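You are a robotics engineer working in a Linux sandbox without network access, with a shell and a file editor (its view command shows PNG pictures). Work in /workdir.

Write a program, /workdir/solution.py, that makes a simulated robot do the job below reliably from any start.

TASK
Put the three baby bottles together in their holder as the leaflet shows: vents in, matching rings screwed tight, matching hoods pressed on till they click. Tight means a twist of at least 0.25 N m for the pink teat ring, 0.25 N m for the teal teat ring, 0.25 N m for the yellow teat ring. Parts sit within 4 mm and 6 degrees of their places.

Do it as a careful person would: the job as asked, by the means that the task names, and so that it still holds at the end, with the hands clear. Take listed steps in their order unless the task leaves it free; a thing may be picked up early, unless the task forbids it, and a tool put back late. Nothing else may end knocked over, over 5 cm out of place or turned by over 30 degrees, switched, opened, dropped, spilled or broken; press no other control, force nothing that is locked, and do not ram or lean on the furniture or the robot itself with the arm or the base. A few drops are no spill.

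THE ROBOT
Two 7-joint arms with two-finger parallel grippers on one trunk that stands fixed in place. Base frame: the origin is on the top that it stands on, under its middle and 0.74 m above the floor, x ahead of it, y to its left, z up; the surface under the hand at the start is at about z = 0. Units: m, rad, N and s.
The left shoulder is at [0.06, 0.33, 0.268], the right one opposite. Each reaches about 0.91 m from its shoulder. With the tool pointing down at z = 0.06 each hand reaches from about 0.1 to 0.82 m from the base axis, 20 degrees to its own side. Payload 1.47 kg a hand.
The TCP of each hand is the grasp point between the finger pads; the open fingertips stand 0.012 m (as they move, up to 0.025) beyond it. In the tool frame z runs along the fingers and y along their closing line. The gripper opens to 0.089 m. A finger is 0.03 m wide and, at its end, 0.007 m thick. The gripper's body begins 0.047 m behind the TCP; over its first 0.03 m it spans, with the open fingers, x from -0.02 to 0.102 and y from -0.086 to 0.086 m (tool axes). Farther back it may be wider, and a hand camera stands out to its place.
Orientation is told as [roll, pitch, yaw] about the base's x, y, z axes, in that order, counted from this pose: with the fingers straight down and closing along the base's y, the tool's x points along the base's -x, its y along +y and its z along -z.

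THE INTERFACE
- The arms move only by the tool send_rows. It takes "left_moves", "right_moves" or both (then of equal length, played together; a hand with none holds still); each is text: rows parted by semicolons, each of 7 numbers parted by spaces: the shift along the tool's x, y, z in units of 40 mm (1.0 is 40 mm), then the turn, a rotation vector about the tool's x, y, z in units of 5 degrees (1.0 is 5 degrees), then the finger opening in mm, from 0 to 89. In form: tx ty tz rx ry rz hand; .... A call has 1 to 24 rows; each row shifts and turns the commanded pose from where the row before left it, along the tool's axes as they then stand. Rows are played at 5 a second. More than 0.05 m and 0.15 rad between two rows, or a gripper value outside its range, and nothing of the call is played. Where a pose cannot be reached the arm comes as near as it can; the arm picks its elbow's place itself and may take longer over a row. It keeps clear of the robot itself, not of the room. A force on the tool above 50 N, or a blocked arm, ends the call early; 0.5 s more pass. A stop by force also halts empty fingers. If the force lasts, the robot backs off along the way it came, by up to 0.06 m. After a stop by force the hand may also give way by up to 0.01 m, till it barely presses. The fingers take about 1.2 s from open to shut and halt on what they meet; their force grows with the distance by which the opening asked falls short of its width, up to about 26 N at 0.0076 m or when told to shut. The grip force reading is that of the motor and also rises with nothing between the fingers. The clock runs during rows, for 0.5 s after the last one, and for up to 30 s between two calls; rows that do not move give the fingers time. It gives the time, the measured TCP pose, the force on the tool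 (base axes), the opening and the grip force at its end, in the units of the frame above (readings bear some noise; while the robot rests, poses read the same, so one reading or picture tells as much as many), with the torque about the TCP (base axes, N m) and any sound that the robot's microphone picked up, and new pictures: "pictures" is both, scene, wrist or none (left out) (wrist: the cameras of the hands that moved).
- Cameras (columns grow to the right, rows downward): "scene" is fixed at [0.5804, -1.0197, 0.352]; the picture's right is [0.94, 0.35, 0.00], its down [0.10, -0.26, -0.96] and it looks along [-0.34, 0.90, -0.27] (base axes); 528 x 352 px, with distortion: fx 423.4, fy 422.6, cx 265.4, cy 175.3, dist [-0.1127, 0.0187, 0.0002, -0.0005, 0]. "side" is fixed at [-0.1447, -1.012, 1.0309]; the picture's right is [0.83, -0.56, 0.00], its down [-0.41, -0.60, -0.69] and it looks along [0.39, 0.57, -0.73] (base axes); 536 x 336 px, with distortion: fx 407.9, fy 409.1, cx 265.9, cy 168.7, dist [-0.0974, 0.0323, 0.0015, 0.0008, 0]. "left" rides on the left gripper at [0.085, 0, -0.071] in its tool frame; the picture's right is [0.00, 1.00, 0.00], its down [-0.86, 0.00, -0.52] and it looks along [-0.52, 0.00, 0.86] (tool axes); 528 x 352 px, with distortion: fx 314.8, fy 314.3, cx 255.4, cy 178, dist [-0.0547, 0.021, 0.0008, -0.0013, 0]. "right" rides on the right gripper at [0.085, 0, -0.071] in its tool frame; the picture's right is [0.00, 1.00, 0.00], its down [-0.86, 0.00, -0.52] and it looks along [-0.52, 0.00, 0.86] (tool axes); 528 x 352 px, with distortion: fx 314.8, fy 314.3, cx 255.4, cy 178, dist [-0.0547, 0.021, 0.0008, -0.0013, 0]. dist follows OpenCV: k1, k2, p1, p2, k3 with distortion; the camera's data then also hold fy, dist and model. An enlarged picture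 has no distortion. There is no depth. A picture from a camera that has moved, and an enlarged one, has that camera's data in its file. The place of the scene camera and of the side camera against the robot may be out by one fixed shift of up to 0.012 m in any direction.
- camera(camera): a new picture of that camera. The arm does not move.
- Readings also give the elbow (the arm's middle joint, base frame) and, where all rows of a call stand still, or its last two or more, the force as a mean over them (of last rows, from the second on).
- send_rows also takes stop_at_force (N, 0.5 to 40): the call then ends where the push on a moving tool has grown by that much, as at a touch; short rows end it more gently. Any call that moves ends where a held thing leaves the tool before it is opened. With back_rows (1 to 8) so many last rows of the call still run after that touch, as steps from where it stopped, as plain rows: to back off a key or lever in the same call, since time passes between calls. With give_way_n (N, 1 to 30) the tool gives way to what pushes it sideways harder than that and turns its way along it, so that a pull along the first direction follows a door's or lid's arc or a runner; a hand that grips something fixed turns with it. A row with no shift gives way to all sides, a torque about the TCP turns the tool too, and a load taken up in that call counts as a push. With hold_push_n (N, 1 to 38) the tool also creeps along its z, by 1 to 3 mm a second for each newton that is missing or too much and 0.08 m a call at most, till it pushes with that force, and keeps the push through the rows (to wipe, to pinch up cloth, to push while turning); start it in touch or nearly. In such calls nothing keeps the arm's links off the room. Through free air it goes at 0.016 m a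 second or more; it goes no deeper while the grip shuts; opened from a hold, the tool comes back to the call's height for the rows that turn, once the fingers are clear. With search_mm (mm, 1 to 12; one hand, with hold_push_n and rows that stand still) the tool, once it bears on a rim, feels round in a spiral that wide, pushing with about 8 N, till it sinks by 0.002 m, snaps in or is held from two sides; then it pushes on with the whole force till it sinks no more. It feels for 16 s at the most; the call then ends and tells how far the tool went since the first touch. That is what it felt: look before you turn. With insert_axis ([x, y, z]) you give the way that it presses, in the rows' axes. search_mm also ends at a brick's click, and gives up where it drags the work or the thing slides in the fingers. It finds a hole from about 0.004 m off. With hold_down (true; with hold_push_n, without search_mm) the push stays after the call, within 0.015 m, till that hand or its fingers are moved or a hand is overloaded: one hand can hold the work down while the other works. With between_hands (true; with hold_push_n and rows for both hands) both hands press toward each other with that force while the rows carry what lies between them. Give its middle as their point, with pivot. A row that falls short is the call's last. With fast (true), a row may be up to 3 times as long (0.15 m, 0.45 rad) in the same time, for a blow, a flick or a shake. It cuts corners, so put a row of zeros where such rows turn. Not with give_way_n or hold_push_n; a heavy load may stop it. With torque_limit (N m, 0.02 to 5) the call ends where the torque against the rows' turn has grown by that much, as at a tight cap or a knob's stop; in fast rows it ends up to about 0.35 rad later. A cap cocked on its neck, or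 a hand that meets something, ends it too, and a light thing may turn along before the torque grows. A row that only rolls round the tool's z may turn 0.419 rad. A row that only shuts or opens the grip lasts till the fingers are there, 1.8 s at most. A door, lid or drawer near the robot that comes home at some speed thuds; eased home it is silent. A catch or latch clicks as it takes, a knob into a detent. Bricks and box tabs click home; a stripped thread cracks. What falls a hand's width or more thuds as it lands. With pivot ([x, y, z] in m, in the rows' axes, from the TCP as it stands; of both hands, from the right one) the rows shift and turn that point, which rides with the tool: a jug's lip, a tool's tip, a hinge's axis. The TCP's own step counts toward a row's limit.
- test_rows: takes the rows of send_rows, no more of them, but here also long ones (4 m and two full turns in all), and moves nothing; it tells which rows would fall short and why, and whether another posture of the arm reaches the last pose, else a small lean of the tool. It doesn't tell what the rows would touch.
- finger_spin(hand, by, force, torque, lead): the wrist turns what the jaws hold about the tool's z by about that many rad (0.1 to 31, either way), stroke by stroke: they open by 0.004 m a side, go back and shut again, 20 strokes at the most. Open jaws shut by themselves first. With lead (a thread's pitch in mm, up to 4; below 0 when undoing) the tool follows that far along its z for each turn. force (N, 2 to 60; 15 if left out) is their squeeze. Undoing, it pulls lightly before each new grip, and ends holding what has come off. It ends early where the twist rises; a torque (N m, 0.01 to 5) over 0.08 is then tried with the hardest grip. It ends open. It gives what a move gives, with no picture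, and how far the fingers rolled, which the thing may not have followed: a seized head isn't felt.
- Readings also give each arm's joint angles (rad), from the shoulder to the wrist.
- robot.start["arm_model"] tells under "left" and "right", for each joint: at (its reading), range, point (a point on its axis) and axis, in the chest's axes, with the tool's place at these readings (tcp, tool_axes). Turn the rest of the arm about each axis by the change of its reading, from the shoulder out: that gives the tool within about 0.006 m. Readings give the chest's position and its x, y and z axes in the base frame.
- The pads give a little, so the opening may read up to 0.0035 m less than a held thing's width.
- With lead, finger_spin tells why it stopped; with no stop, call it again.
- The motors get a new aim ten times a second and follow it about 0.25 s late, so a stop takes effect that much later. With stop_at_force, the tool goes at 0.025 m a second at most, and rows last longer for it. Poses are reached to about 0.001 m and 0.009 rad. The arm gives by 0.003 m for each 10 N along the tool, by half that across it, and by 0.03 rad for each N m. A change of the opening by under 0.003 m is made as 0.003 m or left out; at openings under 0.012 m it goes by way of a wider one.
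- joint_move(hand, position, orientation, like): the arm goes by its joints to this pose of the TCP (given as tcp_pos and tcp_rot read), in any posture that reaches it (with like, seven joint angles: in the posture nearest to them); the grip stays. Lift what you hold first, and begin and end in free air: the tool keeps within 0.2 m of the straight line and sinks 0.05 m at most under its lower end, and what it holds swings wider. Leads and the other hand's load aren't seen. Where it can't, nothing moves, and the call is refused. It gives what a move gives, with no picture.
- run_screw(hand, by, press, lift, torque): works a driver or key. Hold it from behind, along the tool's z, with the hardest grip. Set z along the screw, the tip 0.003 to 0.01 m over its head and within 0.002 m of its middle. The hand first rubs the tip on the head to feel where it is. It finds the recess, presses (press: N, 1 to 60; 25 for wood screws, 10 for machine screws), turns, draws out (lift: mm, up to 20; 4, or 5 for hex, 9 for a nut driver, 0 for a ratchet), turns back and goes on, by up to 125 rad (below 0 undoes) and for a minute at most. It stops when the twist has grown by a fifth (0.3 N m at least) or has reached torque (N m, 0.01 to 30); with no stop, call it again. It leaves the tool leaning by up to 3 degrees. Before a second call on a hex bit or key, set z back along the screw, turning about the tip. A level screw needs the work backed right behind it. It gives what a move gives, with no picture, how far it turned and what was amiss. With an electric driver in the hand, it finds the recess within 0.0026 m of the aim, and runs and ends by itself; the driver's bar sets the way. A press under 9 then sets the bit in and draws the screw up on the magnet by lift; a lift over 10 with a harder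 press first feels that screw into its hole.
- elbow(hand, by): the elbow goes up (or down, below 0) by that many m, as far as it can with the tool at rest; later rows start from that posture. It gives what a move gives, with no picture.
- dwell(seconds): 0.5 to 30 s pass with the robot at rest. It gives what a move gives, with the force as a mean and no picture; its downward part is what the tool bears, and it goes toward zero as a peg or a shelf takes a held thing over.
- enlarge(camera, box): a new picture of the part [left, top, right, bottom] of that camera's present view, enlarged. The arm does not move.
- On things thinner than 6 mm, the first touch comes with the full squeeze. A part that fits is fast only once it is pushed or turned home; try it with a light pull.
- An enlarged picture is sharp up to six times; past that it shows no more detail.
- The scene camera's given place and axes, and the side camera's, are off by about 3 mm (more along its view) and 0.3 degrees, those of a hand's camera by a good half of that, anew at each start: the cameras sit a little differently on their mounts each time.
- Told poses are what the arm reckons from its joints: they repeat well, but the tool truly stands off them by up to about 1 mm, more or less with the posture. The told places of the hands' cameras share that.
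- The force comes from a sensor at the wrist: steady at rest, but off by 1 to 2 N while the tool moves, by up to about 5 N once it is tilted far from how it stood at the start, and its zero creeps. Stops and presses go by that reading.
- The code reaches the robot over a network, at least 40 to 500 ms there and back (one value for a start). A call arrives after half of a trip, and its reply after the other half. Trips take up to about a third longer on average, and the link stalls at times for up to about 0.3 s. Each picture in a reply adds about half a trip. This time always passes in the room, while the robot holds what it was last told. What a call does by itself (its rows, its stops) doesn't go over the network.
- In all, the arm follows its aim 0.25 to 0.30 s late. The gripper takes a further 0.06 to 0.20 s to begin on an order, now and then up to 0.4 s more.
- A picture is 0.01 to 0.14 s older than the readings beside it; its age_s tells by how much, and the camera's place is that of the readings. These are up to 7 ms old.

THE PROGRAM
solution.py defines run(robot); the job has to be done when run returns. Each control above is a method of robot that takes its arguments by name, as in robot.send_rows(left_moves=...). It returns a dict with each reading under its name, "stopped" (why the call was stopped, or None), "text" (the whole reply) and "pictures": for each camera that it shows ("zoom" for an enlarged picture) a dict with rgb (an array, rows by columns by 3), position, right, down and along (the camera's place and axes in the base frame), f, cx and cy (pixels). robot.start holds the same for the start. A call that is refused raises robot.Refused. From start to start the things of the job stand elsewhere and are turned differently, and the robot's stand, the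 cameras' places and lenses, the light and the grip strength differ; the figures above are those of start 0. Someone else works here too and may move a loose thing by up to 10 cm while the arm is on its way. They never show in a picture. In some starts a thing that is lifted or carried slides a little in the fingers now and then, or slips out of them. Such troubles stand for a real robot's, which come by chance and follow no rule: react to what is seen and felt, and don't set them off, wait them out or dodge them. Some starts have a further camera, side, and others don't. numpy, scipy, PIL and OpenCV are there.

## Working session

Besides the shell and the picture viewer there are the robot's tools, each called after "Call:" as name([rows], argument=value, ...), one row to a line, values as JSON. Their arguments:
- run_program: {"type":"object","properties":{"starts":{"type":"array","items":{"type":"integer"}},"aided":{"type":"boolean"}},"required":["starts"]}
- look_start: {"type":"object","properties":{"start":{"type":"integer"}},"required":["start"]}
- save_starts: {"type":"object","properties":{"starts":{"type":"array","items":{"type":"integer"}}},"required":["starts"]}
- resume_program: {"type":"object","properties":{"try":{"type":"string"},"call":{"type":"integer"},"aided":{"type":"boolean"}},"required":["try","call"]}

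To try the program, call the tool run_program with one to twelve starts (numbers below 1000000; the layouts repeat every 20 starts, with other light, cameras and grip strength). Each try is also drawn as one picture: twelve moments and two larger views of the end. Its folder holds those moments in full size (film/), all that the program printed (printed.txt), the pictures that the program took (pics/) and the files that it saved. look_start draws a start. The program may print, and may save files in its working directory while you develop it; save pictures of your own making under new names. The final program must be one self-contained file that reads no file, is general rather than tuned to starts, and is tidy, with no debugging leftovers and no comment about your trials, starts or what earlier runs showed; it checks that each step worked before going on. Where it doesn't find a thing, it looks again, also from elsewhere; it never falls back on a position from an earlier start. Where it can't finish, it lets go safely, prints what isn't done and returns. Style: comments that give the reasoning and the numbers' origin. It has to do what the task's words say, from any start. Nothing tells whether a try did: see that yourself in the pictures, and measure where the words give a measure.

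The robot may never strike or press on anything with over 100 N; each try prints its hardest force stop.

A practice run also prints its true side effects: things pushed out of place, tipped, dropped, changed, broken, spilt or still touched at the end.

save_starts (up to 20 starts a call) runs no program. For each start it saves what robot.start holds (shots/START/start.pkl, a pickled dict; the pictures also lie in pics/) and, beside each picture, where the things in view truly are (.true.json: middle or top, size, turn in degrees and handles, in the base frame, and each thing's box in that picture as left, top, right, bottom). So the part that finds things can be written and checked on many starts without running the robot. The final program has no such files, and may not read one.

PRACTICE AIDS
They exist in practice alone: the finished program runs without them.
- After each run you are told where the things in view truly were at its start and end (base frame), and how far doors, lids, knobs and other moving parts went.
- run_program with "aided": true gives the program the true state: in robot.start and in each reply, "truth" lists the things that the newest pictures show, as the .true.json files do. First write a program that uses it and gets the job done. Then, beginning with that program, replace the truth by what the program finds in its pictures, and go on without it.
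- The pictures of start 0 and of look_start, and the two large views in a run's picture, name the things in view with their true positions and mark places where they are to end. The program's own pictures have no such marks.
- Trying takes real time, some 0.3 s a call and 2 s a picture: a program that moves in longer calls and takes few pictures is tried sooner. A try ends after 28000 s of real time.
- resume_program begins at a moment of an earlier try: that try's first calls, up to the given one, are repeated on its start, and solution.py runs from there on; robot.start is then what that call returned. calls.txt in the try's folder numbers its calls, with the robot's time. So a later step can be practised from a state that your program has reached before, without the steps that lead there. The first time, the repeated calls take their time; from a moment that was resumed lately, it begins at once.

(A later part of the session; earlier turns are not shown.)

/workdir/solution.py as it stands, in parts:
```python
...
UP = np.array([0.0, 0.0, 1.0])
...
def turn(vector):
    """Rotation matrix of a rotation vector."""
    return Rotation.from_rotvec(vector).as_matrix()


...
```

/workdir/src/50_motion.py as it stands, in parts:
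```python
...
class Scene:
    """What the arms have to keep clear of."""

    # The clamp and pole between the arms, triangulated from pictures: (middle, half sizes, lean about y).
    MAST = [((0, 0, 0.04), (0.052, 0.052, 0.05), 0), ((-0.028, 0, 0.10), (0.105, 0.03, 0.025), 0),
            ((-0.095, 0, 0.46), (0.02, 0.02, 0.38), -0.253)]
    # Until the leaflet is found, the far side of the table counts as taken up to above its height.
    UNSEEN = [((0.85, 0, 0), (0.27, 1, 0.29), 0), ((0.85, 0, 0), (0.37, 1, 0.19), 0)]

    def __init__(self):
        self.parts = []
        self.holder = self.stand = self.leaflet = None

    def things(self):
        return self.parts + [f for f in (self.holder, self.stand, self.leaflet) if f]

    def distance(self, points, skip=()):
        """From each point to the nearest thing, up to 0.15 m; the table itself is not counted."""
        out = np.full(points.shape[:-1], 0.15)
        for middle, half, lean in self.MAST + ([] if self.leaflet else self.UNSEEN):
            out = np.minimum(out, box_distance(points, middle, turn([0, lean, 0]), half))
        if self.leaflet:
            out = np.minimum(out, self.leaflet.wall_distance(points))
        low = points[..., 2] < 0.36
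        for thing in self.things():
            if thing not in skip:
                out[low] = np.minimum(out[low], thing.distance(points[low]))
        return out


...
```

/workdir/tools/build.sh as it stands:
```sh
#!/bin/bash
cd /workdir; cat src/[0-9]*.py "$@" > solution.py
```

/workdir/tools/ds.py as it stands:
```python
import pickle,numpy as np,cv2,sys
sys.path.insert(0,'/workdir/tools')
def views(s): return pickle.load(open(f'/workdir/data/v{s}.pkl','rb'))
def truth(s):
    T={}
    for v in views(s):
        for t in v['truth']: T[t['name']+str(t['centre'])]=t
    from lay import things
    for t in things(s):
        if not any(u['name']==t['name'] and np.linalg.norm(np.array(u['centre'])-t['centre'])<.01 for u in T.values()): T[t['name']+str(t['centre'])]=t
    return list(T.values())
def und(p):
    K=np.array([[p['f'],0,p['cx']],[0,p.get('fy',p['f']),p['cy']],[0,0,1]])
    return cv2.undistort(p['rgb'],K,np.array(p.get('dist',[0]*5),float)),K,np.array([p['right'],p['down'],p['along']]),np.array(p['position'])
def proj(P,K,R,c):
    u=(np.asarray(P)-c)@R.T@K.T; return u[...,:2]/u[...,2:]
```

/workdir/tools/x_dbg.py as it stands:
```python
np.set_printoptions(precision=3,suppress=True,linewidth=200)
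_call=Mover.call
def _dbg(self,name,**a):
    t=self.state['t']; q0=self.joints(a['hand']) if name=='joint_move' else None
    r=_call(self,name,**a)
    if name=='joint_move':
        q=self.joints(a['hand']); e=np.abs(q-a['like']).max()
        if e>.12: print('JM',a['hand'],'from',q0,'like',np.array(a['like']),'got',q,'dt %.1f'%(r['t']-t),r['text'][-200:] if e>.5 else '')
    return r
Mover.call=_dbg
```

View /workdir/out/o.png

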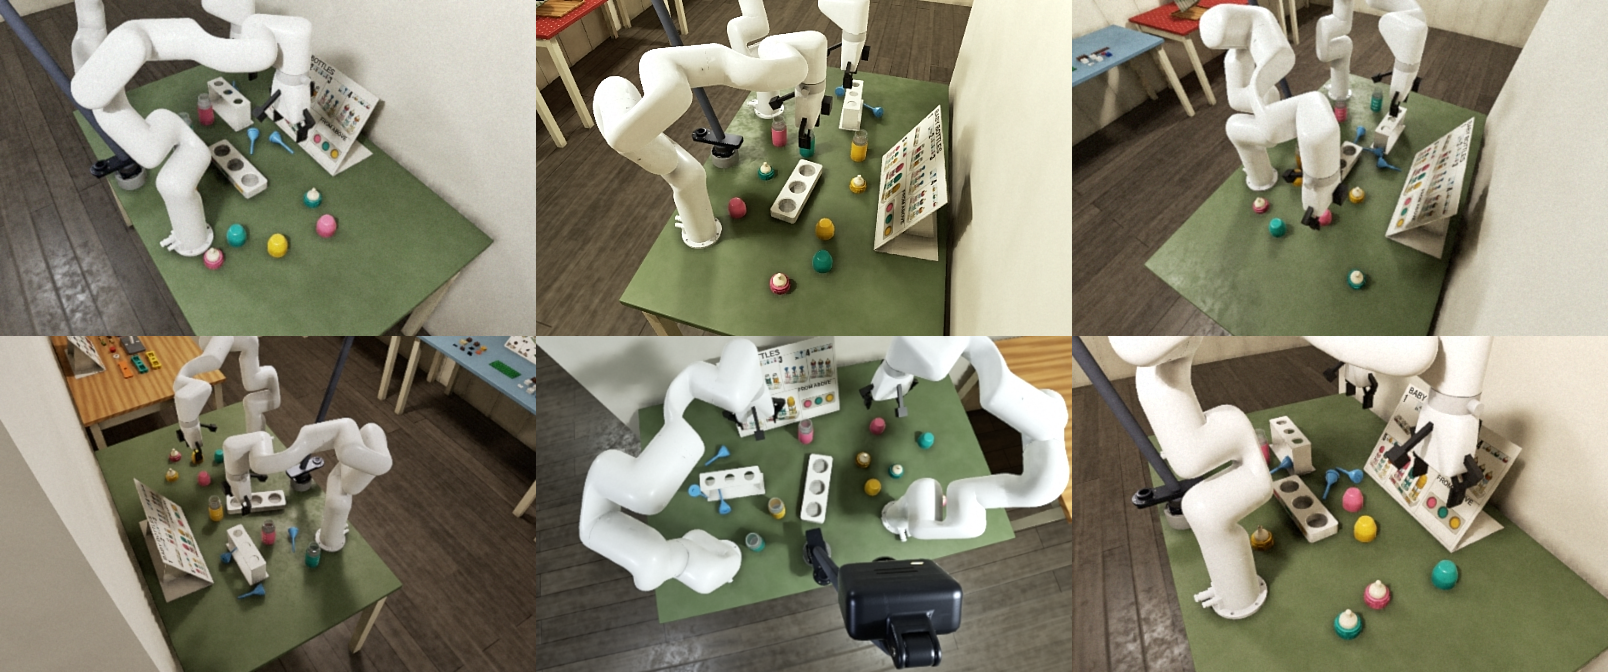

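```bash
cd /workdir && python3 - <<'E'
s=open('src/50_motion.py').read()
s=s.replace("""    # The clamp and pole between the arms, triangulated from pictures: (middle, half sizes, lean about y).
""","""    # The clamp and pole between the arms, triangulated from pictures, and ample room for the head
    # on top of the pole: (middle, half sizes, lean about y).
""").replace("((-0.095, 0, 0.46), (0.02, 0.02, 0.38), -0.253)]","((-0.095, 0, 0.46), (0.02, 0.02, 0.38), -0.253), ((-0.13, 0, 0.98), (0.20, 0.11, 0.24), 0)]")
open('src/50_motion.py','w').write(s)
E
tools/build.sh; cat > /tmp/t.py <<'E'
import sys; sys.path.insert(0,'tools'); sys.path.insert(0,'.')
from ds import *
from solution import *
np.set_printoptions(precision=2,suppress=True,linewidth=200)
def circ(z,r): a=np.linspace(0,2*np.pi,24,endpoint=False); return np.c_[r*np.cos(a),r*np.sin(a),a*0+z]
allp={}
for s in range(20):
    T=truth(s); row={}
    for v in views(s):
        im,K,R,c=und(v['pic']); hsv=cv2.cvtColor(im,cv2.COLOR_RGB2HSV_FULL).astype(float)
        fing=np.zeros(im.shape[:2],bool); fing[225:,:150]=1; fing[225:,350:]=1
        for t in T:
            n=t['name']; b=np.array(t['centre'])*[1,1,0]
            if 'hood' in n: P=np.vstack([circ(.003,.026),circ(.024,.026),circ(.048,.013)]); k=n.split()[0]
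            elif n.endswith('bottle'): P=np.vstack([circ(.004,.024),circ(.04,.024)]); k=n.split()[0]+'B'
            elif n=='bottle holder':
                a=np.radians(t['yaw']); P=np.array([[x,y,.032] for x in(-.05,-.036) for y in(-.036,.036)])@turn(UP*a).T; k='white'
            else: continue
            P=P+b
            if ((P-c)@R[2]).min()<.1: continue
            M=np.zeros(im.shape[:2],np.uint8); cv2.fillConvexPoly(M,cv2.convexHull(proj(P,K,R,c).round().astype(np.int32)),1)
            M=(cv2.erode(M,np.ones((3,3),np.uint8))>0)&~fing
            if M.sum()>50: row.setdefault(k,[]).append(hsv[M])
        g=(hsv[...,0]>35)&(hsv[...,0]<100)&(hsv[...,1]>30)&~fing
        row.setdefault('table',[]).append(hsv[g][::20])
        g=(hsv[...,0]>133)&(hsv[...,0]<165)&(hsv[...,1]>70)&~fing
        row.setdefault('blue',[]).append(hsv[g])
    o='%2d'%s
    for k in('table','white','pink','teal','yellow','blue'):
        x=np.vstack(row[k]); h=x[:,0]*360/256
        if k=='pink': h=(h+180)%360+180
        o+=' |%s %3d %3d %3d s%3d %3d v%3d'%(k[0],*np.percentile(h,[10,50,90]),*np.percentile(x[:,1],[10,50]),np.median(x[:,2]))
    print(o)
E
python3 /tmp/t.py
```

```text
 0 |t  67  78  88 s 51  70 v121 |w  29  35  47 s 16  31 v185 |p 340 343 352 s 97 116 v225 |t 165 172 177 s116 182 v151 |y  42  46  50 s172 209 v205 |b 198 203 208 s 93 126 v174
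 1 |t  54  71  77 s 79 100 v109 |w  37  54  60 s 22  29 v206 |p 354 358 361 s124 152 v199 |t 156 163 164 s146 174 v175 |y  37  46  52 s193 214 v226 |b 194 198 201 s 93 122 v172
 2 |t  67  73  77 s 65  88 v128 |w  42  45  60 s 16  32 v219 |p 348 357 358 s 73 146 v177 |t 160 167 170 s155 193 v152 |y  40  43  50 s186 227 v178 |b 192 195 199 s 85 110 v197
 3 |t  66  74  78 s 63  86 v108 |w  37  40  45 s 24  42 v191 |p 344 347 355 s 81 118 v209 |t 146 171 172 s 55 181 v154 |y  40  42  49 s163 228 v152 |b 195 199 203 s 91 122 v152
 4 |t  57  64  71 s 75  95 v119 |w  33  36  45 s 49  60 v210 |p 347 351 360 s 91 114 v236 |t 160 167 168 s151 186 v170 |y  37  45  54 s187 218 v202 |b 194 198 202 s 83 106 v177
 5 |t  66  71  74 s 64  86 v122 |w  37  40  43 s 19  36 v197 |p 344 348 355 s 83 109 v215 |t 161 171 172 s149 171 v171 |y  39  43  49 s186 212 v188 |b 195 199 202 s 92 120 v155
 6 |t  54  59  63 s 80  95 v110 |w  30  33  36 s 50  69 v185 |p 351 352 358 s105 127 v209 |t 158 164 167 s152 175 v153 |y  40  47  49 s187 203 v218 |b 195 199 203 s 86 109 v135
 7 |t  60  66  73 s 73  93 v106 |w  29  32  43 s 12  33 v238 |p 344 352 357 s107 139 v183 |t 161 170 172 s152 185 v165 |y  39  43  46 s209 223 v177 |b 195 199 202 s 90 112 v140
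 8 |t  74  81  90 s 55  76 v105 |w  40  46  50 s 18  37 v160 |p 341 344 352 s101 117 v215 |t 167 172 174 s159 182 v158 |y  40  43  45 s207 223 v164 |b 198 203 208 s 94 131 v150
 9 |t  80  85  95 s 49  73 v125 |w  47  64  82 s  8  15 v184 |p 338 343 352 s 70 105 v204 |t 158 172 175 s154 182 v153 |y  46  50  52 s166 199 v198 |b 195 199 203 s 91 121 v193
10 |t  57  64  67 s 66  84 v116 |w  30  33  35 s 41  59 v200 |p 344 347 355 s109 126 v223 |t 164 171 174 s149 183 v162 |y  35  40  43 s204 221 v184 |b 198 202 205 s 89 116 v134
11 |t  56  61  67 s 74  94 v104 |w  29  35  39 s 25  29 v237 |p 347 352 357 s103 136 v194 |t 156 165 171 s138 185 v131 |y  37  46  49 s187 208 v216 |b 196 201 203 s 89 117 v150
12 |t  74  82  85 s 54  78 v107 |w  39  42  49 s 17  26 v193 |p 338 341 350 s 88 103 v213 |t 165 172 175 s162 193 v138 |y  42  45  46 s205 218 v173 |b 198 199 206 s 92 122 v196
13 |t  57  64  68 s 71  92 v108 |w  35  36  39 s 47  64 v182 |p 347 351 354 s103 136 v197 |t 156 168 170 s157 197 v160 |y  39  47  52 s188 209 v225 |b 196 202 205 s 87 113 v125
14 |t  71  78  84 s 61  86 v101 |w  42  60  70 s  7  10 v215 |p 345 351 357 s112 139 v159 |t 165 170 172 s164 193 v166 |y  42  46  52 s190 213 v176 |b 195 199 205 s 96 124 v158
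15 |t  84  95 112 s 46  67 v122 |w  26  45 180 s  1   9 v254 |p 338 348 354 s 79 131 v180 |t 171 175 175 s161 198 v161 |y  45  49  50 s177 201 v215 |b 196 203 213 s 88 139 v132
16 |t  75  82  87 s 51  70 v109 |w  35  42  50 s  9  16 v181 |p 337 338 348 s 96 109 v189 |t  52 174 177 s 84 186 v137 |y  42  50  52 s181 198 v193 |b 198 202 208 s 86 122 v168
17 |t  68  75  82 s 61  83 v107 |w  36  47  53 s 19  22 v198 |p 341 347 355 s 99 121 v204 |t 161 170 172 s164 189 v133 |y  42  46  49 s193 212 v189 |b 195 201 205 s 95 124 v168
18 |t  60  68  75 s 68  89 v113 |w  30  35  45 s 11  23 v227 |p 351 354 358 s130 143 v183 |t 165 167 168 s148 190 v163 |y  42  46  49 s184 207 v220 |b 194 198 202 s 88 114 v176
19 |t  64  70  73 s 58  80 v124 |w  36  39  40 s 25  42 v196 |p 338 343 354 s 70 100 v216 |t 165 172 175 s147 180 v160 |y  43  49  50 s 75 193 v214 |b 196 201 205 s 87 114 v183
```

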